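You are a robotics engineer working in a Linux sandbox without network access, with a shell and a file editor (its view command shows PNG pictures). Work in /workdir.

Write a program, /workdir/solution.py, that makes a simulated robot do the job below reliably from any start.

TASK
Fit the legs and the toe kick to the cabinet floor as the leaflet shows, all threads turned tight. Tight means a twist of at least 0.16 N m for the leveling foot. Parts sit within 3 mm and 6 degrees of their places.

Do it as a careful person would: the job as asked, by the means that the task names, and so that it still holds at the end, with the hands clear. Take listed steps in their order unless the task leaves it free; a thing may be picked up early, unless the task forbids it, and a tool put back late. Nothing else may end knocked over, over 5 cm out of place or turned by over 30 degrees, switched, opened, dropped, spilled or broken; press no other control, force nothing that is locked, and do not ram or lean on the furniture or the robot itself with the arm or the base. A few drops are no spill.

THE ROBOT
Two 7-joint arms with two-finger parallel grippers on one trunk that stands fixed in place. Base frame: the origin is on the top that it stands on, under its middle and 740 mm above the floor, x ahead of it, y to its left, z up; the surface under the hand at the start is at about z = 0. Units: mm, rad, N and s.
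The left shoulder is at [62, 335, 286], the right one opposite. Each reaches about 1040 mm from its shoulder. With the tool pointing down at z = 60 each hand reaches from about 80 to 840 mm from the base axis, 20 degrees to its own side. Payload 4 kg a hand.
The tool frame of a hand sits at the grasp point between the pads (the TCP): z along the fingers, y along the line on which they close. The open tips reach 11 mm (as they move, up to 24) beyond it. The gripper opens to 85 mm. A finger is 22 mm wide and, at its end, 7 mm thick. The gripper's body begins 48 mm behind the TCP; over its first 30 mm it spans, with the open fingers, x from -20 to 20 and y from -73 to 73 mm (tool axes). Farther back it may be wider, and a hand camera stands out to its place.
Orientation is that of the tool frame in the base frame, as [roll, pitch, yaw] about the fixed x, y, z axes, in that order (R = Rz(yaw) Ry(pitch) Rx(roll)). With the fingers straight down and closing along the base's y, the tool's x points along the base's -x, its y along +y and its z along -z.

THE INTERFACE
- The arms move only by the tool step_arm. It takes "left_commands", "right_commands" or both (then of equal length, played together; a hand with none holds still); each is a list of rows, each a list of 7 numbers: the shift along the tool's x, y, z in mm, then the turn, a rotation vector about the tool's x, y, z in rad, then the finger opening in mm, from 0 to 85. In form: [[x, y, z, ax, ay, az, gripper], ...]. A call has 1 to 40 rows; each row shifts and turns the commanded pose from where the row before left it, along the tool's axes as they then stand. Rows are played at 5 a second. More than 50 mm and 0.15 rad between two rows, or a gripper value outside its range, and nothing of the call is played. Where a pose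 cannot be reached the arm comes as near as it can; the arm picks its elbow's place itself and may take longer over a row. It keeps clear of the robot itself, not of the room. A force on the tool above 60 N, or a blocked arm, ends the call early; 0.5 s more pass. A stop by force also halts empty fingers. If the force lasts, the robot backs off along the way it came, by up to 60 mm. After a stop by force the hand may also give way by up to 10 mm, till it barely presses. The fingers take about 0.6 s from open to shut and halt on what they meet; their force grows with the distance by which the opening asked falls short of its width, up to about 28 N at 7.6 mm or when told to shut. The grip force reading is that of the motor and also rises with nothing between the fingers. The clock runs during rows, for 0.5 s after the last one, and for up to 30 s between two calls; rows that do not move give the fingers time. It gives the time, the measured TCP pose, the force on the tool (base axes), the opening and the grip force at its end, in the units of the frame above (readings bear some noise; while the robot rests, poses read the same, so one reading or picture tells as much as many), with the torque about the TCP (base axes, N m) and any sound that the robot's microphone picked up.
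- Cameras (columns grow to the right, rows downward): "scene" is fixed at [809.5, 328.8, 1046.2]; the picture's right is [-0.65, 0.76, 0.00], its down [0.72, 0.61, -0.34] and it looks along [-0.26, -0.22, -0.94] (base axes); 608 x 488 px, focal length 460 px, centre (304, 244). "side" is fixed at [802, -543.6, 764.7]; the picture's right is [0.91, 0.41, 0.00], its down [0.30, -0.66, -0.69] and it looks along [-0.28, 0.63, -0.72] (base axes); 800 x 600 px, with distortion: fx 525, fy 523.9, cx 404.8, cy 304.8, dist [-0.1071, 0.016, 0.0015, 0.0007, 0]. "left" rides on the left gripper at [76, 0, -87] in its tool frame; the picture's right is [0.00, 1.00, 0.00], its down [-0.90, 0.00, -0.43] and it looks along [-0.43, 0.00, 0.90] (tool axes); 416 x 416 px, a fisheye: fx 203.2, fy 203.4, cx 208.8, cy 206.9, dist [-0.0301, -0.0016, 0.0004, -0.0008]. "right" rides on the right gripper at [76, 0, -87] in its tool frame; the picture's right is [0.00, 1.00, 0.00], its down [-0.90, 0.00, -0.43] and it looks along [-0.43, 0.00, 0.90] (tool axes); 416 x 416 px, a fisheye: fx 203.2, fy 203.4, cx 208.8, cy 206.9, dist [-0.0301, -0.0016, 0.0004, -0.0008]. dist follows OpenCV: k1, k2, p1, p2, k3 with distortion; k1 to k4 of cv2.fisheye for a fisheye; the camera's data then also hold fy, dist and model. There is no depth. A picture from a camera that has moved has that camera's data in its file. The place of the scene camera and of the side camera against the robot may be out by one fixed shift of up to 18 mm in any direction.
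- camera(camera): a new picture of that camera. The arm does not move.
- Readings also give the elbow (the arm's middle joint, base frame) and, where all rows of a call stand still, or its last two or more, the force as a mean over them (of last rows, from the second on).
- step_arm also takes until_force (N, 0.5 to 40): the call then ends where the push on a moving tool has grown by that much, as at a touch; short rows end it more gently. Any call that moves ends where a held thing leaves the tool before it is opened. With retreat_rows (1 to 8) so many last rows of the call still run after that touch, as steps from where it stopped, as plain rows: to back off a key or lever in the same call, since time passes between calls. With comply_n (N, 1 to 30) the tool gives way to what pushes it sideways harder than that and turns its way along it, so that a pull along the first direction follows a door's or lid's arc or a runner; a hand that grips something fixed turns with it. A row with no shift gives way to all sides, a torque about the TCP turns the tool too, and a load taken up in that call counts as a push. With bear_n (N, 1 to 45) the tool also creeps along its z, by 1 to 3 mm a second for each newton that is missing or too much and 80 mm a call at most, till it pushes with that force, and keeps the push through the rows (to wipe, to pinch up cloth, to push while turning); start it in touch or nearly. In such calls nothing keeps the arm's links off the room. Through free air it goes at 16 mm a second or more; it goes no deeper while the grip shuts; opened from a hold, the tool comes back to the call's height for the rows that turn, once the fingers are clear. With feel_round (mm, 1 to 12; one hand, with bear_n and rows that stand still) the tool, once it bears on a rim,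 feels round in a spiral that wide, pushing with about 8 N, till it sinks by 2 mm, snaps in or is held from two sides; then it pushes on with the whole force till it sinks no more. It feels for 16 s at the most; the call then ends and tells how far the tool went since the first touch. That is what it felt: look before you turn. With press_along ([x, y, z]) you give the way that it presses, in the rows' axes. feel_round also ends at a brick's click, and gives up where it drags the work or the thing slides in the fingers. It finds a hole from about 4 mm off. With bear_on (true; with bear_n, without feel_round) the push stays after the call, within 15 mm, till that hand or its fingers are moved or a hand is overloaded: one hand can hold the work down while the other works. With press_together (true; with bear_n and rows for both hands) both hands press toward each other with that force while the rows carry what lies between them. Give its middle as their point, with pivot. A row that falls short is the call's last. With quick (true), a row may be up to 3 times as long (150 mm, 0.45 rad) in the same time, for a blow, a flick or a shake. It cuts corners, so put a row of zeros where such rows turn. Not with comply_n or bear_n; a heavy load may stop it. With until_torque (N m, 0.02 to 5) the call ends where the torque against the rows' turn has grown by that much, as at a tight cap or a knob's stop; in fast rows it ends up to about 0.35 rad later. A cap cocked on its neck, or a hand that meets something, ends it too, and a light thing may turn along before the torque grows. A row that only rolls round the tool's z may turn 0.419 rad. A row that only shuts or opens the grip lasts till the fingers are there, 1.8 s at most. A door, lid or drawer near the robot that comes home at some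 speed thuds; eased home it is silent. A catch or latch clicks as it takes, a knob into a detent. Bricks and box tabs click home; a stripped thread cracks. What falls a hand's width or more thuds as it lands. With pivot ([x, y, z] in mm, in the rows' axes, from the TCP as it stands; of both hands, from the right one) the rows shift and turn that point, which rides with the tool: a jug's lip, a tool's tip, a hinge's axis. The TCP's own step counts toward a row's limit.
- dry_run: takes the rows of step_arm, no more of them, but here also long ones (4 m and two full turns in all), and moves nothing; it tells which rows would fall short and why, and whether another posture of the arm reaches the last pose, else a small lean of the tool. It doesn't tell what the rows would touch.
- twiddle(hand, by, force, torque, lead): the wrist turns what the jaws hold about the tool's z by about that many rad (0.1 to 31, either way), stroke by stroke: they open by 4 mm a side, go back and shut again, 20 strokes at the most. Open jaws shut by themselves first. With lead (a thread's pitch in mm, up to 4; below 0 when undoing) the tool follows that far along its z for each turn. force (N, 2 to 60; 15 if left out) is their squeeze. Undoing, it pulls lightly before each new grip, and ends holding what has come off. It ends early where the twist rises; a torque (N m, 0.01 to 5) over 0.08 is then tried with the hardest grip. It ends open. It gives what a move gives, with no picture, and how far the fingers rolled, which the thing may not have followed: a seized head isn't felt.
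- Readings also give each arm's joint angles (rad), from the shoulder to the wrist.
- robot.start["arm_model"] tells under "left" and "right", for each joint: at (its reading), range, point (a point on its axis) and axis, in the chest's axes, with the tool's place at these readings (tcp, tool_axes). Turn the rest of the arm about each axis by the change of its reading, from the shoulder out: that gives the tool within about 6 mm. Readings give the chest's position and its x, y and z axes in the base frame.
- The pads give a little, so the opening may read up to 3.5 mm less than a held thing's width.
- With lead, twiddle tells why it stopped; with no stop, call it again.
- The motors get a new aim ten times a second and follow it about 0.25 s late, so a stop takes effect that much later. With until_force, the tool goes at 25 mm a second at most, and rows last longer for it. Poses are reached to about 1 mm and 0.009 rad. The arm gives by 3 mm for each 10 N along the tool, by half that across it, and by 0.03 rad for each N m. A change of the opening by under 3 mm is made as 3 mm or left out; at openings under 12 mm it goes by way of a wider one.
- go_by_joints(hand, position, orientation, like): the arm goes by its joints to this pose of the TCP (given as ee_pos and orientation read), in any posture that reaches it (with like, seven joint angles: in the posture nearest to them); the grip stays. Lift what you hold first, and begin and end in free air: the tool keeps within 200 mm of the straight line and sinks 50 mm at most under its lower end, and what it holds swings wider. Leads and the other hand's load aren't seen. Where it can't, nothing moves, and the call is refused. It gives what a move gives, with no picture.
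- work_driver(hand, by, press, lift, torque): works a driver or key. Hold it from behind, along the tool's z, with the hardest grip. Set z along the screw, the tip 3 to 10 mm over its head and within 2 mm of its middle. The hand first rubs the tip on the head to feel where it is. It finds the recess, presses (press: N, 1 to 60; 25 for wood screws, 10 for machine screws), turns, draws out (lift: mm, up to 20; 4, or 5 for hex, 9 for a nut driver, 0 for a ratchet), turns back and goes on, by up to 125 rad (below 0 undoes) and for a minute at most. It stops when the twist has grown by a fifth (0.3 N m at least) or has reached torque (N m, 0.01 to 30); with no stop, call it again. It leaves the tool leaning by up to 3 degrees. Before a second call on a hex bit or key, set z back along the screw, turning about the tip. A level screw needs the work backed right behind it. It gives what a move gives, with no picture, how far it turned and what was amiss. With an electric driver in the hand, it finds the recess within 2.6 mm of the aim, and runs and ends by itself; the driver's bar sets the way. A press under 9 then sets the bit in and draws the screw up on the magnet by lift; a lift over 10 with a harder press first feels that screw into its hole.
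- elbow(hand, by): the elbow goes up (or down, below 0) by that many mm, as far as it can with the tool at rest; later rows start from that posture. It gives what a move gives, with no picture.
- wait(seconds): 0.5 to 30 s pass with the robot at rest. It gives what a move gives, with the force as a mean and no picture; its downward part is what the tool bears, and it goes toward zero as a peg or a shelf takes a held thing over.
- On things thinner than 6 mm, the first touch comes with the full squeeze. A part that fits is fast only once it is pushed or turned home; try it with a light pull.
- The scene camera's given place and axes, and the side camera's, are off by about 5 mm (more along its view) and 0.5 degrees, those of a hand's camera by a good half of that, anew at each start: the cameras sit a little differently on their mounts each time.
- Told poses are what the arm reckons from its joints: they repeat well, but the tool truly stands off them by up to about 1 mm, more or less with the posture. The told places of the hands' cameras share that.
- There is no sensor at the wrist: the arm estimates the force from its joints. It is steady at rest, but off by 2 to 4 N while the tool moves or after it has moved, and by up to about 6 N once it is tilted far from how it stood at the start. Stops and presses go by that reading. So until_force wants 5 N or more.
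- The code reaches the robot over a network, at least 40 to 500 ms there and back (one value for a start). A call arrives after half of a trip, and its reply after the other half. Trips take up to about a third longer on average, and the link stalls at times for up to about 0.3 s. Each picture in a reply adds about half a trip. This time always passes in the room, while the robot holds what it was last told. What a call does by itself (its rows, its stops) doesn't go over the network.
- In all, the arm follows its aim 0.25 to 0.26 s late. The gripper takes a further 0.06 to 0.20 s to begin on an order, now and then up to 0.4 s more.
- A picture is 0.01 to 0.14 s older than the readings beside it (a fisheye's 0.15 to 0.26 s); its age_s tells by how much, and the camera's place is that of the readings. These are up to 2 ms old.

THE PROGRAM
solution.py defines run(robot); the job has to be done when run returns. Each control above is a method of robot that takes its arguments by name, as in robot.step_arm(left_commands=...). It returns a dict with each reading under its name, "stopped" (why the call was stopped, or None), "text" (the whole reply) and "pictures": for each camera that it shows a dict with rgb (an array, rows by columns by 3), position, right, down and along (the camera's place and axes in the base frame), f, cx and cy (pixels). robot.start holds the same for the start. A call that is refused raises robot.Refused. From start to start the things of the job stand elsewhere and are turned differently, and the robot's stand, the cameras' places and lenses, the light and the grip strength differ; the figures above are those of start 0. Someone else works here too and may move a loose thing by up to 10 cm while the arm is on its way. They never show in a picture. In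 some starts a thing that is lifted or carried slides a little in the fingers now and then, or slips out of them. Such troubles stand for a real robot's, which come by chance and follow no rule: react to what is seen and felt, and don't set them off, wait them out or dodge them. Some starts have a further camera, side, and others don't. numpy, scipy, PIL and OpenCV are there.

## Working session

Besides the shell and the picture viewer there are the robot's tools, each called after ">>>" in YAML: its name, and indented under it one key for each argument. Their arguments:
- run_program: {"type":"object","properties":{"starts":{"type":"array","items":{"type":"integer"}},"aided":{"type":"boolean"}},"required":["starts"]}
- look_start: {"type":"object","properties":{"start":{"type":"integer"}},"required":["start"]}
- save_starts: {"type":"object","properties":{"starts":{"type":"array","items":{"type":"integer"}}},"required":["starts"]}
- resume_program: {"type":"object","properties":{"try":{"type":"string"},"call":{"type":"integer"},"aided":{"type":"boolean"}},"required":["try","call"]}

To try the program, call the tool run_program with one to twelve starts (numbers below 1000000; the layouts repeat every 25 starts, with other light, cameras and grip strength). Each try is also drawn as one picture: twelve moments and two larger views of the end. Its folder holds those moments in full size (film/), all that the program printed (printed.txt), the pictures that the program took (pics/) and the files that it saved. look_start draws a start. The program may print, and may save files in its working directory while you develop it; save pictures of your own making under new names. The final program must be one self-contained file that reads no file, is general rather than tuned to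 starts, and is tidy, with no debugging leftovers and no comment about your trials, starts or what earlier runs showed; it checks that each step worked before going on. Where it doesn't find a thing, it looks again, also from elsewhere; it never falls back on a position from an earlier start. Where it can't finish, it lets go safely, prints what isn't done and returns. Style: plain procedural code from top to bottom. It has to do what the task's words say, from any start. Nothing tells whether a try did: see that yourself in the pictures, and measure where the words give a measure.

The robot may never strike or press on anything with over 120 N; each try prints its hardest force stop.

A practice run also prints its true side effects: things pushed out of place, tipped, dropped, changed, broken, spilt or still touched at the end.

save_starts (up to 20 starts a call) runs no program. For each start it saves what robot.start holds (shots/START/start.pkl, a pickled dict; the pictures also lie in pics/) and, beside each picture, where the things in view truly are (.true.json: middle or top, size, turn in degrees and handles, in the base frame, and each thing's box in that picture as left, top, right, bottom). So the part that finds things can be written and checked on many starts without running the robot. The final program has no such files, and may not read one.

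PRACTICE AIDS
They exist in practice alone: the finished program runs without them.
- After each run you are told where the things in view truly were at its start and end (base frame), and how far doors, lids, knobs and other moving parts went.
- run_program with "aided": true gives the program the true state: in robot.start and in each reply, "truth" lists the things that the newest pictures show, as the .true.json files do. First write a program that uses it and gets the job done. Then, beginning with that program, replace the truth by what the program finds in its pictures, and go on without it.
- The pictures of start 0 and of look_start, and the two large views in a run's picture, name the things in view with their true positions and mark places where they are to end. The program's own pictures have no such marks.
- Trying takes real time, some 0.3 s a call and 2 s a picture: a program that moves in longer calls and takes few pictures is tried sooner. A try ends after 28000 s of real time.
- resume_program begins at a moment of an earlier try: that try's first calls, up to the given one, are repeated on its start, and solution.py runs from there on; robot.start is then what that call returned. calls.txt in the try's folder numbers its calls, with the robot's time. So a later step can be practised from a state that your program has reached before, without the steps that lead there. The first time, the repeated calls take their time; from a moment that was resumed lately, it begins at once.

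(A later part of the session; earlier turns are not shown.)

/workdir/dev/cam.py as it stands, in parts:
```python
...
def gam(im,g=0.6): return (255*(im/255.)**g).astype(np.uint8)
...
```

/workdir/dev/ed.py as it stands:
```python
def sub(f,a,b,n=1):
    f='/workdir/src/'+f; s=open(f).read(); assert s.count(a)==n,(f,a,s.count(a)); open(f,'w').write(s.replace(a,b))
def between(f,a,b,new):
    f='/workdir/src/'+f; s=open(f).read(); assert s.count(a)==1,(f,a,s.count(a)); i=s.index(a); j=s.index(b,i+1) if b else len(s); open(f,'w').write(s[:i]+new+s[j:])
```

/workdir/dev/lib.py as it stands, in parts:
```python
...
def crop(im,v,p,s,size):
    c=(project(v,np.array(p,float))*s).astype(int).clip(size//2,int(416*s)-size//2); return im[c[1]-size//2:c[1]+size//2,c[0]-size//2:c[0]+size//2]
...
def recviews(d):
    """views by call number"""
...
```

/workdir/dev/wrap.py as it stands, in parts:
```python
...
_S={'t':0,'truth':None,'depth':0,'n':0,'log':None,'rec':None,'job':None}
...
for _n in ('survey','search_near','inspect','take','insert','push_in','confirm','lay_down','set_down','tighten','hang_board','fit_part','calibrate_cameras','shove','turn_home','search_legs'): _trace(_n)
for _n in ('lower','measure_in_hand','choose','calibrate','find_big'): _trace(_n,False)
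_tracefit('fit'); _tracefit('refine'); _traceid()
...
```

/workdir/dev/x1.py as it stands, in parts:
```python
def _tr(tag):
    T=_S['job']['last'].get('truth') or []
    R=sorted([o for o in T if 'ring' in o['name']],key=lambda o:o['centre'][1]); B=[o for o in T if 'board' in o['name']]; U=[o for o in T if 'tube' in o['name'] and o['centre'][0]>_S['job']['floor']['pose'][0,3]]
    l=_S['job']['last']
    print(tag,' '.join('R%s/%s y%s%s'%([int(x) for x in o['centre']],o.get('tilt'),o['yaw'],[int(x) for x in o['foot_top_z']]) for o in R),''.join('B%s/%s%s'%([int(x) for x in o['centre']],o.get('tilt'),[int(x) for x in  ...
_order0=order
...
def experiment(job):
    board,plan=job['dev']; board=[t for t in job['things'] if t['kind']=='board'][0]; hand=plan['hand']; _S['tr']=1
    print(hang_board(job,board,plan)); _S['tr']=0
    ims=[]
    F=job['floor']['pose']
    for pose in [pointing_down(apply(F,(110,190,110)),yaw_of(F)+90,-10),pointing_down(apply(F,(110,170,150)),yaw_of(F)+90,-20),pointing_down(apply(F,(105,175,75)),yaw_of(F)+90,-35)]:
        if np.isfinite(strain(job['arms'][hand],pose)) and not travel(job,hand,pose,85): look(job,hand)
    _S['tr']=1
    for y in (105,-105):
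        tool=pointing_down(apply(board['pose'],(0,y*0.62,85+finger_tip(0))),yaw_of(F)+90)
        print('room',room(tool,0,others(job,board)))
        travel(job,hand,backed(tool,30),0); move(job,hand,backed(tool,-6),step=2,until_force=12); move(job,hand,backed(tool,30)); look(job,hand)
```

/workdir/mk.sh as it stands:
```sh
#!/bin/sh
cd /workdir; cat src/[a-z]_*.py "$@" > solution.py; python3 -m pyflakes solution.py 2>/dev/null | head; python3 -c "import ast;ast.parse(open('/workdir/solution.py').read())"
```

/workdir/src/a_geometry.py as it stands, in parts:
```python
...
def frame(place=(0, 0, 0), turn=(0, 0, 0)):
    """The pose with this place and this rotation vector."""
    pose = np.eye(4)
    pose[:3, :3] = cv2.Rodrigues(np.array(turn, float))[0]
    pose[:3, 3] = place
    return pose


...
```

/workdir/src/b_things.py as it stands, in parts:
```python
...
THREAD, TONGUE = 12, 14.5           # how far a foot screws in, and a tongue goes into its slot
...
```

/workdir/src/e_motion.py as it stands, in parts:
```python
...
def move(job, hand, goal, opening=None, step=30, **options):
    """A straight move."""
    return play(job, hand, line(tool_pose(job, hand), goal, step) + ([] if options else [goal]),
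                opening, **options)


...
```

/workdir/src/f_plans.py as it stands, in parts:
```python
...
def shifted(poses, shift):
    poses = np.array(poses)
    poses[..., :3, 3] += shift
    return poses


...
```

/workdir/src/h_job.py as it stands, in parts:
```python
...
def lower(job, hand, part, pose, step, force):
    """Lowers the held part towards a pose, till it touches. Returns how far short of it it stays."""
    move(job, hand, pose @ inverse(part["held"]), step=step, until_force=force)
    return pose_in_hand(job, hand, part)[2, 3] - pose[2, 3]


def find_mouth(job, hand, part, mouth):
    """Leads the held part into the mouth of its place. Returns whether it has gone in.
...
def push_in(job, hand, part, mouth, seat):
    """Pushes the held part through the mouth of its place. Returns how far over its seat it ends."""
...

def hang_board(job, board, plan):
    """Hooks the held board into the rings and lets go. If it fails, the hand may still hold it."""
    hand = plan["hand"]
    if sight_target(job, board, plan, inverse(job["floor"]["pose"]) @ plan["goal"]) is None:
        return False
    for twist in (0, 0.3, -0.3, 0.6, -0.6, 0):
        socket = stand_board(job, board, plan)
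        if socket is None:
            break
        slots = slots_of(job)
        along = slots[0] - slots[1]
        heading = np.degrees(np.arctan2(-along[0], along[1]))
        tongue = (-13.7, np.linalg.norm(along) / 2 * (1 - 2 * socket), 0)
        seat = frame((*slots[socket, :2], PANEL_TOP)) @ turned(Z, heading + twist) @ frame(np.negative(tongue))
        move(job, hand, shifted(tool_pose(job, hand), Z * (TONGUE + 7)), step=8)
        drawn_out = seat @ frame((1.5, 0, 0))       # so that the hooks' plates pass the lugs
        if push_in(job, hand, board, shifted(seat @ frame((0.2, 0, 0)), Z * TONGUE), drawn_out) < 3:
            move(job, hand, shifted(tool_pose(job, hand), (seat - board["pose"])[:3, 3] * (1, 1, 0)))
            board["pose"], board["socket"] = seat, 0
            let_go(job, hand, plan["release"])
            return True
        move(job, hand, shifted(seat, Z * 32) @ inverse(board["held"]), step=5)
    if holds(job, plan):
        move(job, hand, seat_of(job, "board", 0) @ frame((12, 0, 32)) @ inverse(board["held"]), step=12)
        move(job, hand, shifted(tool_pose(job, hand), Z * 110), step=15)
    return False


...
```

>>> resume_program:
  try: "025_start109"
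  call: 378
  aided: true

```text
start 109: the program ran to its end; ended at 1293 s after 37 calls; force stops 0; side effects: none; picture: runs/026_start109/film.png
truly, at the start (base frame, mm): cabinet floor middle [510.0, 30.0, 23.0], turned 90.0 degrees; leg tube middle [482.0, -151.0, 45.0], turned -174.0 degrees; leg tube middle [555.0, -225.0, 49.0], turned 90.0 degrees; leg tube middle [465.0, -315.0, 49.0], turned 90.0 degrees; leg tube middle [650.0, -195.0, 45.0], turned 61.0 degrees; toe kick ring middle [597.0, 440.0, 44.0], turned 90.0 degrees; toe kick ring middle [512.0, 440.0, 44.0], turned 90.0 degrees; toe kick board middle [385.0, 345.0, 77.0], turned 90.0 degrees; leveling foot middle [600.0, 270.0, 27.0], turned 90.0 degrees; leveling foot middle [565.0, 555.0, 21.0], turned 158.0 degrees; leveling foot middle [515.0, 270.0, 27.0], turned 90.0 degrees; leveling foot middle [515.0, 355.0, 27.0], turned 90.0 degrees; foot rack middle [500.0, 355.0, 26.0], turned 90.0 degrees; cabinet leg leaflet middle [206.0, -7.0, 133.0], turned 84.0 degrees; leg stand middle [510.0, -270.0, 10.0], turned 90.0 degrees
truly, at the end (base frame, mm): cabinet floor middle [509.0, 29.0, 23.0], turned 90.0 degrees; leg tube middle [582.0, -76.0, 63.0], turned 180.0 degrees; leg tube middle [436.0, 133.0, 63.0], turned 179.0 degrees; leg tube middle [437.0, -76.0, 63.0], turned 180.0 degrees; leg tube middle [580.0, 134.0, 63.0], turned -1.0 degrees; toe kick ring middle [590.0, -76.0, 50.0], turned 91.0 degrees; toe kick ring middle [588.0, 135.0, 51.0], turned 90.0 degrees; toe kick board middle [620.0, 30.0, 62.0], turned 91.0 degrees; leveling foot middle [580.0, 134.0, 101.0], turned 74.0 degrees; leveling foot middle [437.0, -76.0, 101.0], turned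 16.0 degrees; leveling foot middle [582.0, -76.0, 101.0], turned 134.0 degrees; leveling foot middle [436.0, 133.0, 101.0], turned 74.0 degrees; foot rack middle [500.0, 355.0, 26.0], turned 90.0 degrees; leg stand middle [510.0, -270.0, 10.0], turned 90.0 degrees
[0, 0] [623.5, 28.6, 95.4] [0.9, -1.3, 4.6] [0.24, -0.06, -0.03] None
step R[590, -76, 50]/0 y91.0[40, 60] R[588, 135, 51]/3 y90.0[40, 63] B[620, 30, 62]/2[18, 105] T [0, 0] [623.3, 28.8, 95.5] [0.1, -0.3, 1.9] [0.08, -0.05, 0.0] None
step R[590, -76, 50]/0 y91.0[40, 60] R[588, 135, 51]/3 y90.0[40, 63] B[620, 30, 62]/2[18, 105] T [0, 0] [622.6, 28.7, 152.5] [-0.5, -0.1, 1.4] [0.1, -0.11, -0.17] None
True
room 17.282985062961288
step R[590, -76, 50]/0 y91.0[40, 60] R[588, 135, 51]/3 y90.0[40, 63] B[620, 30, 62]/2[18, 105] T [0, 0] [611.0, 204.4, 187.3] [-1.7, -1.7, 1.3] [0.24, -0.15, 0.1] None
go_b R[590, -76, 50]/0 y91.0[40, 60] R[588, 135, 51]/3 y90.0[40, 63] B[620, 30, 62]/2[18, 105] T [0, 0] [622.0, 94.2, 186.4] [0.0, 0.0, 1.2] [-0.06, -0.03, 0.06] None
step R[590, -76, 50]/0 y91.0[40, 60] R[588, 135, 51]/3 y90.0[40, 63] B[620, 30, 62]/2[18, 105] T [0, 0] [621.4, 94.5, 157.9] [-0.4, 0.6, 0.7] [-0.05, -0.08, 0.07] None
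step12 R[590, -76, 50]/1 y91.0[40, 61] R[588, 135, 52]/5 y90.0[40, 64] B[621, 30, 61]/2[18, 105] T [1, 1] [623.3, 94.5, 128.0] [-1.1, -0.2, 11.7] [0.21, -0.14, 0.05] None
step R[590, -76, 50]/0 y91.0[40, 60] R[588, 135, 51]/3 y90.0[40, 63] B[620, 30, 62]/2[18, 105] T [0, 0] [620.2, 94.5, 150.2] [-0.8, -0.6, 0.9] [0.1, -0.19, -0.03] None
room 18.31584194812472
step R[590, -76, 50]/0 y91.0[40, 60] R[588, 135, 51]/3 y90.0[40, 63] B[620, 30, 62]/2[18, 105] T [0, 0] [619.9, 94.3, 180.6] [0.2, -0.8, 0.2] [0.21, -0.02, 0.01] None
go_b R[590, -76, 50]/0 y91.0[40, 60] R[588, 135, 51]/3 y90.0[40, 63] B[620, 30, 62]/2[18, 105] T [0, 0] [622.4, -36.0, 179.6] [-1.1, 2.0, 1.4] [-0.3, -0.25, 0.16] None
step R[590, -76, 50]/0 y91.0[40, 60] R[588, 135, 51]/3 y90.0[40, 63] B[620, 30, 62]/2[18, 105] T [0, 0] [622.5, -35.7, 157.6] [0.1, 0.3, 1.6] [-0.06, -0.05, 0.2] None
step12 R[590, -76, 50]/0 y91.0[40, 60] R[588, 135, 52]/4 y90.0[40, 64] B[620, 30, 62]/2[18, 105] T [0, 0] [623.7, -35.6, 127.5] [-0.5, 1.4, 10.2] [0.05, 0.04, 0.05] None
step R[590, -76, 50]/0 y91.0[40, 60] R[588, 135, 51]/3 y90.0[40, 63] B[620, 30, 62]/2[18, 105] T [0, 0] [621.7, -35.7, 151.1] [-0.7, -1.9, 2.8] [0.2, -0.13, -0.06] None
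step R[590, -76, 50]/0 y91.0[40, 60] R[588, 135, 51]/3 y90.0[40, 63] B[620, 30, 62]/2[18, 105] T [0, 0] [621.8, -35.8, 180.9] [0.0, -0.1, 2.9] [0.0, 0.0, -0.08] None
go_b R[590, -76, 50]/0 y91.0[40, 60] R[588, 135, 51]/3 y90.0[40, 63] B[620, 30, 62]/2[18, 105] T [0, 0] [480.1, 420.6, 289.6] [0.4, -0.9, 1.7] [0.19, -0.15, 0.07] None
time 1292.9 calls 415 cpu 3
```

```bash
cd /workdir; head -19 runs/026_start109/printed.txt | cut -c1-220; cd dev; cat > t33.py <<'E'
from lib import *
V=recviews('026_start109'); print(list(V)); ns=list(V)[-5:-2]
cv2.imwrite('/workdir/v.png',np.hstack([crop(cv2.resize(gam(V[n]['rgb'][...,::-1],0.55),None,fx=5,fy=5,interpolation=cv2.INTER_CUBIC),V[n],(608,134,60),5,520) for n in ns]))
E
python3 t33.py
```

```text
resume /workdir/runs/025_start109/job_378.pkl 0.6
step R[589, -76, 50]/0 y90.0[40, 60] R[588, 135, 50]/0 y90.0[40, 60] B[385, 345, 210]/1[167, 253] T [0, 0] [389.2, 344.5, 243.7] [0.0, 1.0, -1.2] [-0.09, -0.09, -0.07] None
go_b R[589, -76, 50]/0 y90.0[40, 60] R[588, 135, 50]/0 y90.0[40, 60] B[619, 60, 209]/0[166, 253] T [0, 0] [623.5, 59.3, 243.2] [-0.6, 0.1, -0.5] [-0.12, 0.09, 0.03] None
step R[589, -76, 50]/0 y90.0[40, 60] R[588, 135, 50]/0 y90.0[40, 60] B[618, 60, 193]/0[150, 235] T [0, 0] [622.8, 59.3, 226.5] [-0.5, -1.6, -0.4] [0.21, -0.03, -0.02] None
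step R[589, -76, 50]/0 y90.0[40, 60] R[588, 135, 50]/0 y90.0[40, 60] B[630, 29, 192]/0[150, 235] T [0, 0] [634.6, 28.1, 226.0] [-1.6, 0.1, -0.9] [-0.12, -0.12, -0.02] None
step R[589, -76, 50]/0 y90.0[40, 60] R[588, 135, 50]/0 y90.0[40, 60] B[631, 30, 86]/0[43, 130] T [0, 0] [635.4, 29.0, 120.3] [-0.2, -0.6, -0.1] [0.04, -0.09, 0.13] None
step6 R[589, -76, 50]/0 y90.0[40, 60] R[588, 135, 50]/0 y90.0[40, 60] B[631, 30, 61]/0[18, 103] T [0, 0] [635.8, 29.5, 94.0] [0.9, 0.0, 1.4] [-0.06, 0.14, 0.06] stop
step R[589, -76, 50]/0 y90.0[40, 60] R[588, 135, 50]/0 y90.0[40, 60] B[631, 30, 82]/0[40, 125] T [0, 0] [635.8, 29.8, 115.9] [-0.6, 0.1, -2.4] [-0.06, -0.16, -0.03] None
step R[589, -76, 50]/0 y90.0[40, 60] R[588, 135, 50]/0 y90.0[40, 60] B[619, 29, 80]/0[37, 122] T [0, 0] [623.5, 28.9, 113.4] [1.0, -0.1, 0.2] [0.13, -0.1, -0.11] None
step6 R[589, -76, 50]/0 y90.0[40, 60] R[587, 134, 50]/0 y90.0[40, 60] B[619, 29, 65]/0[23, 108] T [0, 0] [623.7, 28.7, 99.2] [-0.2, -0.5, 0.1] [0.1, -0.1, -0.01] None
step8 R[590, -76, 50]/0 y91.0[40, 60] R[588, 134, 52]/3 y90.0[40, 63] B[620, 29, 62]/0[18, 105] T [0, 0] [624.7, 28.1, 95.3] [-0.6, -1.5, 5.3] [0.35, -0.07, -0.02] None
step R[590, -76, 50]/0 y91.0[40, 60] R[587, 135, 50]/0 y90.0[40, 60] B[619, 30, 62]/0[18, 105] T [0, 0] [623.5, 28.6, 95.4] [0.9, -1.3, 4.6] [0.24, -0.06, -0.03] None
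step R[590, -76, 50]/0 y91.0[40, 60] R[588, 135, 51]/3 y90.0[40, 63] B[620, 30, 62]/2[18, 105] T [0, 0] [623.3, 28.8, 95.5] [0.1, -0.3, 1.9] [0.08, -0.05, 0.0] None
step R[590, -76, 50]/0 y91.0[40, 60] R[588, 135, 51]/3 y90.0[40, 63] B[620, 30, 62]/2[18, 105] T [0, 0] [622.6, 28.7, 152.5] [-0.5, -0.1, 1.4] [0.1, -0.11, -0.17] None
True
room 17.282985062961288
step R[590, -76, 50]/0 y91.0[40, 60] R[588, 135, 51]/3 y90.0[40, 63] B[620, 30, 62]/2[18, 105] T [0, 0] [611.0, 204.4, 187.3] [-1.7, -1.7, 1.3] [0.24, -0.15, 0.1] None
go_b R[590, -76, 50]/0 y91.0[40, 60] R[588, 135, 51]/3 y90.0[40, 63] B[620, 30, 62]/2[18, 105] T [0, 0] [622.0, 94.2, 186.4] [0.0, 0.0, 1.2] [-0.06, -0.03, 0.06] None
step R[590, -76, 50]/0 y91.0[40, 60] R[588, 135, 51]/3 y90.0[40, 63] B[620, 30, 62]/2[18, 105] T [0, 0] [621.4, 94.5, 157.9] [-0.4, 0.6, 0.7] [-0.05, -0.08, 0.07] None
[4, 8, 19, 21, 23, 29, 35]
```

View /workdir/v.png

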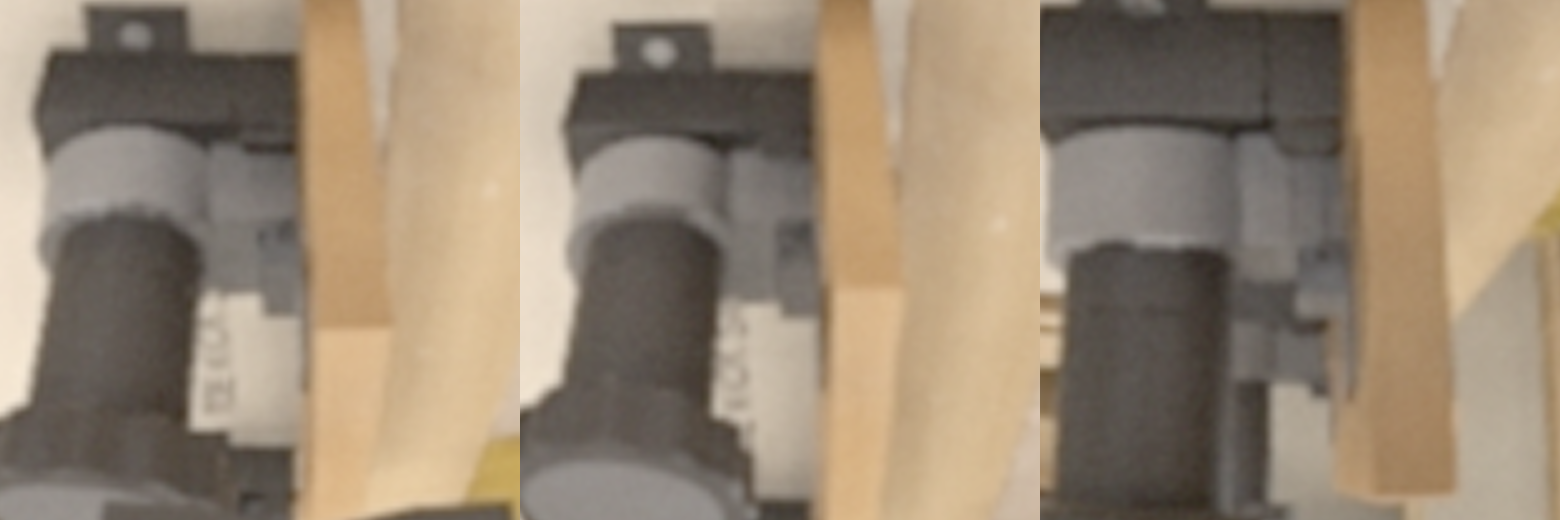

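```bash
cd /workdir; for d in runs/025_start1* runs/022_start{25,45,28,33,34,36,43,44,52} runs/024_start{26,28,33,39}; do echo -n "$(basename $d) "; awk '/> hang_board/{f=1} f' $d/log.txt | grep -E "< lower|< push_in" | sed 's/.*=> //' | tr '\n' ' '; awk '/> hang_board/{f=1} f' $d/log.txt | grep "fit board 2" | tail -1 | sed 's/.*fit board 2//' | cut -c1-60; done
```

```text
025_start100 11.05 0.27 1.46 -0.54  (637.3 18.5 16.4|y3.7 t0.2) m0.67 d [ 1.   0.3 -1.6] 
025_start101 16.68 -0.17 2.83 0.83  (610.6 -41.1 18.1|y1.2 t0.2) m0.49 d [ 1.5 -0.1  0.1] 
025_start102 16.35 3.99 10.99 1.60 -0.40  (579.4 12.5 16.3|y0.7 t0.1) m0.69 d [ 1.9 -0.1 -1.7] 
025_start103 8.49 -1.01 2.09 0.09  (634.2 -44.9 18.3|y0.1 t0.4) m0.78 d [ 1.2 -0.4  0.3] 
025_start104 16.88 -0.01 3.19 1.19  (641.3 -30.8 18.5|y-0.5 t0.4) m0.44 d [1.2 1.  0.5] 
025_start105 12.33 0.33 3.03 1.03  (623.3 -41.4 18.0|y-0.3 t0.2) m0.61 d [ 2.5 -0.8 -0. ] 
025_start106 11.77 -0.38 3.21 1.21  (579.1 26.4 17.9|y5.8 t0.2) m0.59 d [ 1.2  1.8 -0.1] 
025_start107 10.18 -0.49 2.11 0.11  (620.5 -25.5 18.3|y-0.7 t0.3) m0.56 d [1.5 1.8 0.3] 
025_start108 15.00 0.48 2.28 0.28  (600.2 -25.5 16.7|y0.4 t0.3) m0.64 d [ 0.9 -0.2 -1.3] 
025_start109 15.61 0.14 3.04 1.04  (624.4 30.5 18.7|y0.3 t0.2) m0.51 d [2.1 1.2 0.7] 
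025_start110 14.10 0.94 3.34 1.34  (623.5 -17.8 18.3|y0.4 t0.4) m0.55 d [1.9 1.2 0.3] 
025_start111 11.42 4.27 12.06 2.06 0.06  (552.8 -32.6 16.7|y1.8 t0.3) m0.52 d [ 2.5 -0.7 -1.3] 
022_start25 10.41 -0.10 3.11 1.11  (634.1 15.0 16.1|y4.4 t0.5) m0.60 d [ 1.3  0.7 -1.9]  err[-
022_start45 9.61 -0.57 1.33 -0.67 11.62 0.15 3.04 1.04  (636.3 -38.6 19.5|y-4.6 t1.7) m0.60 d [-0.5 -1.9  1.5]  err
022_start28 9.83 0.25 1.76 -0.24  (634.2 -43.7 16.3|y0.1 t0.7) m0.55 d [ 1.2  0.3 -1.7]  err[
022_start33 9.48 -0.42 2.08 0.08 15.14 -1.15 2.05 0.05  (600.2 -29.9 18.6|y0.4 t0.7) m0.57 d [ 1.7 -3.   0.6]  err[
022_start34 10.67 -0.23 2.07 0.07 15.97 -0.79 2.41 0.41  (630.7 31.6 19.8|y0.3 t3.2) m0.48 d [3.7 1.8 1.8]  err[ 3.2
022_start36 11.54 -0.04 2.06 0.06  (555.2 -25.5 20.3|y2.0 t2.7) m0.51 d [3.3 2.9 2.3]  err[1.2
022_start43 10.00 -0.20 2.51 0.51 10.55 -0.47 1.93 -0.07  (613.1 -46.3 18.5|y0.7 t1.2) m0.48 d [-1.7  0.3  0.5]  err[
022_start44 10.58 0.06 1.66 -0.34  (618.7 20.6 16.2|y0.3 t0.8) m0.80 d [ 2.3  0.6 -1.8]  err[ 
022_start52 12.02 -0.44 1.96 -0.04  (577.7 13.6 15.8|y0.4 t0.3) m0.79 d [ 1.3  0.2 -2.2]  err[ 
024_start26 20.09 -0.59 1.81 -0.19  (610.5 -40.7 16.9|y1.0 t0.1) m0.69 d [ 0.6 -0.4 -1.1]  err[
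024_start28 9.75 -0.49 2.31 0.31  (634.6 -44.0 16.9|y0.4 t0.2) m0.63 d [ 1.2 -0.4 -1.1]  err[
024_start33 10.63 0.20 2.10 0.10  (599.6 -24.9 17.5|y0.5 t0.2) m0.56 d [ 0.4  0.8 -0.5]  err[
024_start39 15.96 0.17 1.97 -0.03  (625.4 -18.0 17.5|y-0.0 t0.1) m0.79 d [ 1.3 -0.4 -0.5]  err
```

```bash
cd /workdir/dev; cat > e42.py <<'E'
from ed import *
sub('h_job.py','''        drawn_out = seat @ frame((1.5, 0, 0))       # so that the hooks' plates pass the lugs
        if push_in(job, hand, board, shifted(seat @ frame((0.2, 0, 0)), Z * TONGUE), drawn_out) < 3:
''','''        if find_mouth(job, hand, board, shifted(seat, Z * TONGUE)) and push_home(job, hand, board, seat) < 2.5:
''')
sub('h_job.py','''def hang_board(job''','''def push_home(job, hand, board, seat):
    """Pushes the hooked board down, drawn outward so that the hooks' plates pass the rings' lugs.

    Returns how far over its seat it ends.
    """
    for outward in (2, 2.8, 3.6, 2.8):
        drawn = seat @ frame((outward, 0, 0))
        move(job, hand, shifted(drawn, Z * 5) @ inverse(board["held"]), step=1, until_force=12)
        height = lower(job, hand, board, shifted(drawn, -Z * 2), 2, 8) - 2
        if height < 0.65:
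            break
    return height


def hang_board(job''')
E
python3 e42.py; python3 - <<'E'
s=open('x1.py').read(); s=s[:s.index("    ims=[]")]; s=s.replace("_S['tr']=1\n    print(hang","\n    global find_mouth\n    f0=find_mouth\n    def find_mouth(*a): _S['tr']=1; return f0(*a)\n    print(hang").replace("hand=plan['hand']; \n","hand=plan['hand']\n").replace("print(tag,' '.join('R%s/%s y%s%s'%([int(x) for x in o['centre']],o.get('tilt'),o['yaw'],[int(x) for x in o['foot_top_z']]) for o in R)","print(tag,' '.join('R%s/%s'%([int(x) for x in o['centre']],o.get('tilt')) for o in R)").replace(",l['left_ft_torque']","")
open('x1.py','w').write(s)
E
cd ..; sed -i "s/for _n in ('lower',/for _n in ('lower','push_home',/" dev/wrap.py; ./mk.sh dev/wrap.py dev/x1.py; for r in 101 104 105 106 109 110 102; do n=$(grep "> hang_board" runs/025_start$r/log.txt | head -1 | sed 's/.*#\([0-9]*\)\].*/\1/'); echo "025_start$r/job_$n.pkl"; done > dev/resume.txt; cat dev/resume.txt; grep -c REFUSED runs/025_start1*/log.txt | tr '\n' ' '
```

```text
025_start101/job_412.pkl
025_start104/job_455.pkl
025_start105/job_393.pkl
025_start106/job_394.pkl
025_start109/job_378.pkl
025_start110/job_404.pkl
025_start102/job_384.pkl
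runs/025_start100/log.txt:0 runs/025_start101/log.txt:0 runs/025_start102/log.txt:0 runs/025_start103/log.txt:0 runs/025_start104/log.txt:0 runs/025_start105/log.txt:0 runs/025_start106/log.txt:0 runs/025_start107/log.txt:0 runs/025_start108/log.txt:0 runs/025_start109/log.txt:0 runs/025_start110/log.txt:0 runs/025_start111/log.txt:0 
```

>>> resume_program:
  try: "025_start109"
  call: 378
  aided: true

```text
start 109: the program ran to its end; ended at 1250 s after 20 calls; force stops 0; side effects: none; picture: runs/027_start109/film.png
truly, at the start (base frame, mm): cabinet floor middle [510.0, 30.0, 23.0], turned 90.0 degrees; leg tube middle [482.0, -151.0, 45.0], turned -174.0 degrees; leg tube middle [555.0, -225.0, 49.0], turned 90.0 degrees; leg tube middle [465.0, -315.0, 49.0], turned 90.0 degrees; leg tube middle [650.0, -195.0, 45.0], turned 61.0 degrees; toe kick ring middle [597.0, 440.0, 44.0], turned 90.0 degrees; toe kick ring middle [512.0, 440.0, 44.0], turned 90.0 degrees; toe kick board middle [385.0, 345.0, 77.0], turned 90.0 degrees; leveling foot middle [600.0, 270.0, 27.0], turned 90.0 degrees; leveling foot middle [565.0, 555.0, 21.0], turned 158.0 degrees; leveling foot middle [515.0, 270.0, 27.0], turned 90.0 degrees; leveling foot middle [515.0, 355.0, 27.0], turned 90.0 degrees; foot rack middle [500.0, 355.0, 26.0], turned 90.0 degrees; cabinet leg leaflet middle [206.0, -7.0, 133.0], turned 84.0 degrees; leg stand middle [510.0, -270.0, 10.0], turned 90.0 degrees
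truly, at the end (base frame, mm): cabinet floor middle [509.0, 29.0, 23.0], turned 90.0 degrees; leg tube middle [581.0, -76.0, 63.0], turned 178.0 degrees; leg tube middle [436.0, 133.0, 63.0], turned 179.0 degrees; leg tube middle [437.0, -76.0, 63.0], turned 180.0 degrees; leg tube middle [580.0, 134.0, 63.0], turned -1.0 degrees; toe kick ring middle [589.0, -75.0, 50.0], turned 90.0 degrees; toe kick ring middle [587.0, 134.0, 50.0], turned 90.0 degrees; toe kick board middle [619.0, 29.0, 61.0], turned 90.0 degrees; leveling foot middle [580.0, 134.0, 101.0], turned 73.0 degrees; leveling foot middle [437.0, -76.0, 101.0], turned 16.0 degrees; leveling foot middle [581.0, -76.0, 101.0], turned 133.0 degrees; leveling foot middle [436.0, 133.0, 101.0], turned 74.0 degrees; foot rack middle [500.0, 355.0, 26.0], turned 90.0 degrees; leg stand middle [510.0, -270.0, 10.0], turned 90.0 degrees
resume /workdir/runs/025_start109/job_378.pkl 0.6
step R[589, -76, 50]/0 R[588, 135, 50]/0 B[618, 30, 80]/0[37, 123] T [0, 0] [623.0, 29.8, 108.3] [1.1, -0.1, -1.4] None
step R[589, -76, 50]/0 R[588, 135, 50]/0 B[618, 29, 79]/0[36, 122] T [0, 0] [623.0, 28.3, 107.7] [0.5, 0.4, -1.9] None
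step R[589, -76, 50]/0 R[588, 135, 50]/0 B[619, 30, 81]/0[38, 124] T [0, 0] [624.1, 29.2, 109.7] [1.1, -0.7, -0.8] None
step6 R[588, -75, 50]/0 R[587, 135, 50]/0 B[618, 30, 66]/1[22, 109] T [0, 0] [622.4, 29.5, 94.2] [-0.2, 0.0, -0.5] None
step12 R[589, -75, 50]/0 R[588, 135, 50]/0 B[620, 30, 65]/0[23, 108] T [0, 0] [625.2, 29.4, 93.7] [-1.0, -1.8, -1.4] None
step8 R[590, -75, 50]/0 R[589, 135, 50]/0 B[621, 29, 61]/0[18, 103] T [0, 0] [625.5, 28.5, 89.1] [-0.4, -0.1, 4.5] None
step R[590, -75, 50]/0 R[588, 135, 50]/0 B[619, 29, 61]/0[18, 103] T [0, 0] [624.1, 28.6, 89.2] [3.0, -1.1, 3.8] None
step R[589, -75, 50]/0 R[587, 134, 50]/0 B[619, 29, 61]/0[18, 103] T [0, 0] [624.2, 28.1, 89.0] [0.7, -1.4, 1.5] None
step R[589, -75, 50]/0 R[587, 134, 50]/0 B[619, 29, 61]/0[18, 103] T [0, 0] [623.8, 28.4, 147.1] [0.0, 0.5, 1.9] None
True
time 1250.1 calls 398 cpu 1
```

>>> resume_program:
  try: "025_start110"
  call: 404
  aided: true

```text
start 110: the program ran to its end; ended at 1153 s after 26 calls; force stops 0; side effects: none; picture: runs/028_start110/film.png
truly, at the start (base frame, mm): cabinet floor middle [510.0, -20.0, 23.0], turned 90.0 degrees; leg tube middle [431.0, -204.0, 45.0], turned 84.0 degrees; leg tube middle [500.0, -458.0, 45.0], turned -61.0 degrees; leg tube middle [465.0, -365.0, 49.0], turned 90.0 degrees; leg tube middle [534.0, -203.0, 45.0], turned -111.0 degrees; toe kick ring middle [598.0, 390.0, 44.0], turned 90.0 degrees; toe kick ring middle [513.0, 390.0, 44.0], turned 90.0 degrees; toe kick board middle [385.0, 295.0, 77.0], turned 90.0 degrees; leveling foot middle [661.0, 278.0, 26.0], turned 77.0 degrees; leveling foot middle [628.0, 479.0, 21.0], turned -88.0 degrees; leveling foot middle [485.0, 484.0, 21.0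], turned -104.0 degrees; leveling foot middle [515.0, 305.0, 27.0], turned 90.0 degrees; foot rack middle [500.0, 305.0, 26.0], turned 90.0 degrees; leg stand middle [510.0, -320.0, 10.0], turned 90.0 degrees; cabinet leg leaflet middle [217.0, -29.0, 133.0], turned 94.0 degrees
truly, at the end (base frame, mm): cabinet floor middle [509.0, -20.0, 23.0], turned 90.0 degrees; leg tube middle [437.0, -125.0, 63.0], turned 89.0 degrees; leg tube middle [581.0, 84.0, 63.0], turned 0.0 degrees; leg tube middle [582.0, -126.0, 63.0], turned -180.0 degrees; leg tube middle [437.0, 84.0, 63.0], turned -91.0 degrees; toe kick ring middle [588.0, 84.0, 50.0], turned 91.0 degrees; toe kick ring middle [590.0, -125.0, 51.0], turned 91.0 degrees; toe kick board middle [620.0, -20.0, 61.0], turned 91.0 degrees; leveling foot middle [584.0, -126.0, 101.0], turned 15.0 degrees; leveling foot middle [437.0, -125.0, 101.0], turned 133.0 degrees; leveling foot middle [581.0, 84.0, 101.0], turned -106.0 degrees; leveling foot middle [437.0, 84.0, 101.0], turned 73.0 degrees; foot rack middle [500.0, 305.0, 26.0], turned 90.0 degrees; leg stand middle [510.0, -320.0, 10.0], turned 90.0 degrees
resume /workdir/runs/025_start110/job_404.pkl 0.8
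step R[589, -125, 50]/0 R[588, 85, 50]/0 B[618, -20, 81]/0[38, 124] T [0, 0] [622.6, -17.9, 113.1] [2.0, 0.0, -2.8] None
step R[589, -125, 50]/0 R[588, 85, 50]/0 B[619, -20, 79]/0[36, 122] T [0, 0] [623.8, -17.7, 111.2] [1.7, 0.6, -1.8] None
step R[589, -125, 50]/0 R[588, 85, 50]/0 B[618, -20, 80]/0[37, 123] T [0, 0] [622.9, -17.5, 112.0] [2.3, 2.2, -2.3] None
step6 R[588, -125, 50]/0 R[588, 85, 50]/0 B[618, -20, 66]/0[23, 109] T [0, 0] [622.6, -17.8, 98.5] [3.4, 0.1, 0.5] None
step12 R[588, -125, 50]/0 R[588, 85, 50]/0 B[619, -20, 65]/0[22, 108] T [0, 0] [623.5, -18.0, 96.9] [2.2, 0.4, -0.1] None
step8 R[589, -125, 50]/0 R[588, 85, 51]/1 B[620, -21, 62]/1[18, 105] T [0, 0] [624.5, -18.3, 93.8] [0.1, 0.8, 4.0] None
step12 R[590, -126, 50]/0 R[588, 85, 50]/1 B[620, -20, 62]/0[18, 105] T [0, 0] [624.4, -17.8, 94.0] [-1.1, -0.4, -0.5] None
step8 R[590, -126, 50]/1 R[589, 85, 52]/5 B[621, -20, 62]/1[18, 105] T [1, 1] [625.5, -18.1, 93.6] [-4.7, 0.7, 4.8] None
step12 R[590, -126, 50]/1 R[589, 85, 52]/4 B[621, -20, 62]/1[18, 105] T [1, 1] [625.6, -18.1, 93.7] [-3.6, -0.5, -0.6] None
step8 R[590, -126, 51]/1 R[589, 85, 52]/5 B[621, -20, 62]/1[18, 105] T [1, 2] [626.0, -18.1, 93.6] [-6.6, 1.5, 3.8] None
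step12 R[590, -126, 51]/1 R[589, 85, 52]/3 B[621, -20, 62]/1[18, 105] T [1, 2] [625.7, -17.9, 93.9] [-3.9, -0.8, -1.7] None
step8 R[590, -126, 51]/2 R[589, 84, 50]/0 B[621, -20, 61]/0[18, 103] T [0, 2] [625.5, -17.9, 92.6] [-5.2, 0.3, -0.1] None
step R[590, -125, 51]/1 R[588, 84, 50]/0 B[620, -20, 61]/0[18, 103] T [0, 2] [624.6, -17.3, 92.5] [-1.1, -0.8, -0.4] None
step R[590, -125, 51]/1 R[588, 84, 50]/0 B[620, -20, 61]/0[18, 103] T [0, 2] [624.6, -17.3, 91.6] [-1.2, 0.3, 0.0] None
step R[590, -125, 51]/1 R[588, 84, 50]/0 B[620, -20, 61]/0[18, 103] T [0, 2] [623.7, -17.2, 151.7] [-0.3, -0.1, -0.5] None
True
time 1152.6 calls 430 cpu 2
```

>>> resume_program:
  try: "025_start104"
  call: 455
  aided: true

```text
start 104: the program ran to its end; ended at 1368 s after 20 calls; force stops 0; side effects: none; picture: runs/029_start104/film.png
truly, at the start (base frame, mm): cabinet floor middle [527.0, -32.0, 23.0], turned 90.0 degrees; leg tube middle [495.0, -544.0, 45.0], turned 83.0 degrees; leg tube middle [641.0, -238.0, 45.0], turned -26.0 degrees; leg tube middle [465.0, -365.0, 49.0], turned 90.0 degrees; leg tube middle [400.0, -378.0, 45.0], turned -170.0 degrees; toe kick ring middle [598.0, 390.0, 44.0], turned 90.0 degrees; toe kick ring middle [513.0, 390.0, 44.0], turned 90.0 degrees; toe kick board middle [385.0, 295.0, 77.0], turned 90.0 degrees; leveling foot middle [662.0, 185.0, 26.0], turned -2.0 degrees; leveling foot middle [662.0, 272.0, 26.0], turned -162.0 degrees; leveling foot middle [263.0, 334.0, 21.0], turned -2.0 degrees; leveling foot middle [515.0, 305.0, 27.0], turned 90.0 degrees; foot rack middle [500.0, 305.0, 26.0], turned 90.0 degrees; cabinet leg leaflet middle [200.0, 10.0, 133.0], turned 87.0 degrees; leg stand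 middle [510.0, -320.0, 10.0], turned 90.0 degrees
truly, at the end (base frame, mm): cabinet floor middle [526.0, -32.0, 23.0], turned 90.0 degrees; leg tube middle [599.0, 72.0, 63.0], turned -92.0 degrees; leg tube middle [455.0, 73.0, 63.0], turned -2.0 degrees; leg tube middle [597.0, -138.0, 63.0], turned 180.0 degrees; leg tube middle [453.0, -137.0, 63.0], turned -92.0 degrees; toe kick ring middle [606.0, -138.0, 50.0], turned 90.0 degrees; toe kick ring middle [606.0, 72.0, 50.0], turned 90.0 degrees; toe kick board middle [637.0, -33.0, 61.0], turned 90.0 degrees; leveling foot middle [597.0, -138.0, 101.0], turned -44.0 degrees; leveling foot middle [599.0, 72.0, 101.0], turned -161.0 degrees; leveling foot middle [455.0, 73.0, 101.0], turned -16.0 degrees; leveling foot middle [453.0, -137.0, 101.0], turned 74.0 degrees; foot rack middle [500.0, 305.0, 26.0], turned 90.0 degrees; leg stand middle [510.0, -320.0, 10.0], turned 90.0 degrees
resume /workdir/runs/025_start104/job_455.pkl 0.6
step R[605, -138, 50]/0 R[607, 72, 50]/0 B[635, -33, 82]/0[39, 125] T [0, 0] [639.9, -31.2, 117.8] [2.1, 0.9, -2.3] None
step R[605, -138, 50]/0 R[607, 72, 50]/0 B[635, -33, 80]/0[37, 123] T [0, 0] [639.7, -31.3, 115.7] [0.9, 0.7, -1.3] None
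step R[605, -138, 50]/0 R[607, 72, 50]/0 B[636, -34, 80]/1[36, 124] T [0, 0] [640.9, -31.9, 115.4] [1.1, 1.4, -1.1] None
step6 R[605, -138, 50]/0 R[606, 72, 50]/0 B[635, -34, 67]/0[24, 109] T [0, 0] [639.8, -31.4, 102.4] [1.0, 1.4, -1.6] None
step12 R[605, -138, 50]/0 R[606, 72, 50]/0 B[637, -33, 67]/0[24, 109] T [0, 0] [641.9, -31.3, 102.1] [-0.3, 0.6, -2.6] None
step8 R[606, -138, 50]/0 R[607, 72, 50]/0 B[638, -33, 61]/0[18, 103] T [0, 0] [642.5, -31.3, 96.4] [-0.5, 1.6, 1.2] None
step R[606, -138, 50]/0 R[607, 72, 50]/0 B[637, -34, 61]/0[18, 103] T [0, 0] [641.7, -31.4, 96.5] [2.6, 0.9, 0.8] None
step R[606, -138, 50]/0 R[606, 72, 50]/0 B[637, -33, 61]/0[18, 103] T [0, 0] [641.0, -31.3, 96.4] [-0.8, 1.0, -0.1] None
step R[606, -138, 50]/0 R[606, 72, 50]/0 B[637, -33, 61]/0[18, 103] T [0, 0] [640.5, -31.8, 155.0] [-1.0, 1.5, 0.5] None
True
time 1368.1 calls 475 cpu 2
```

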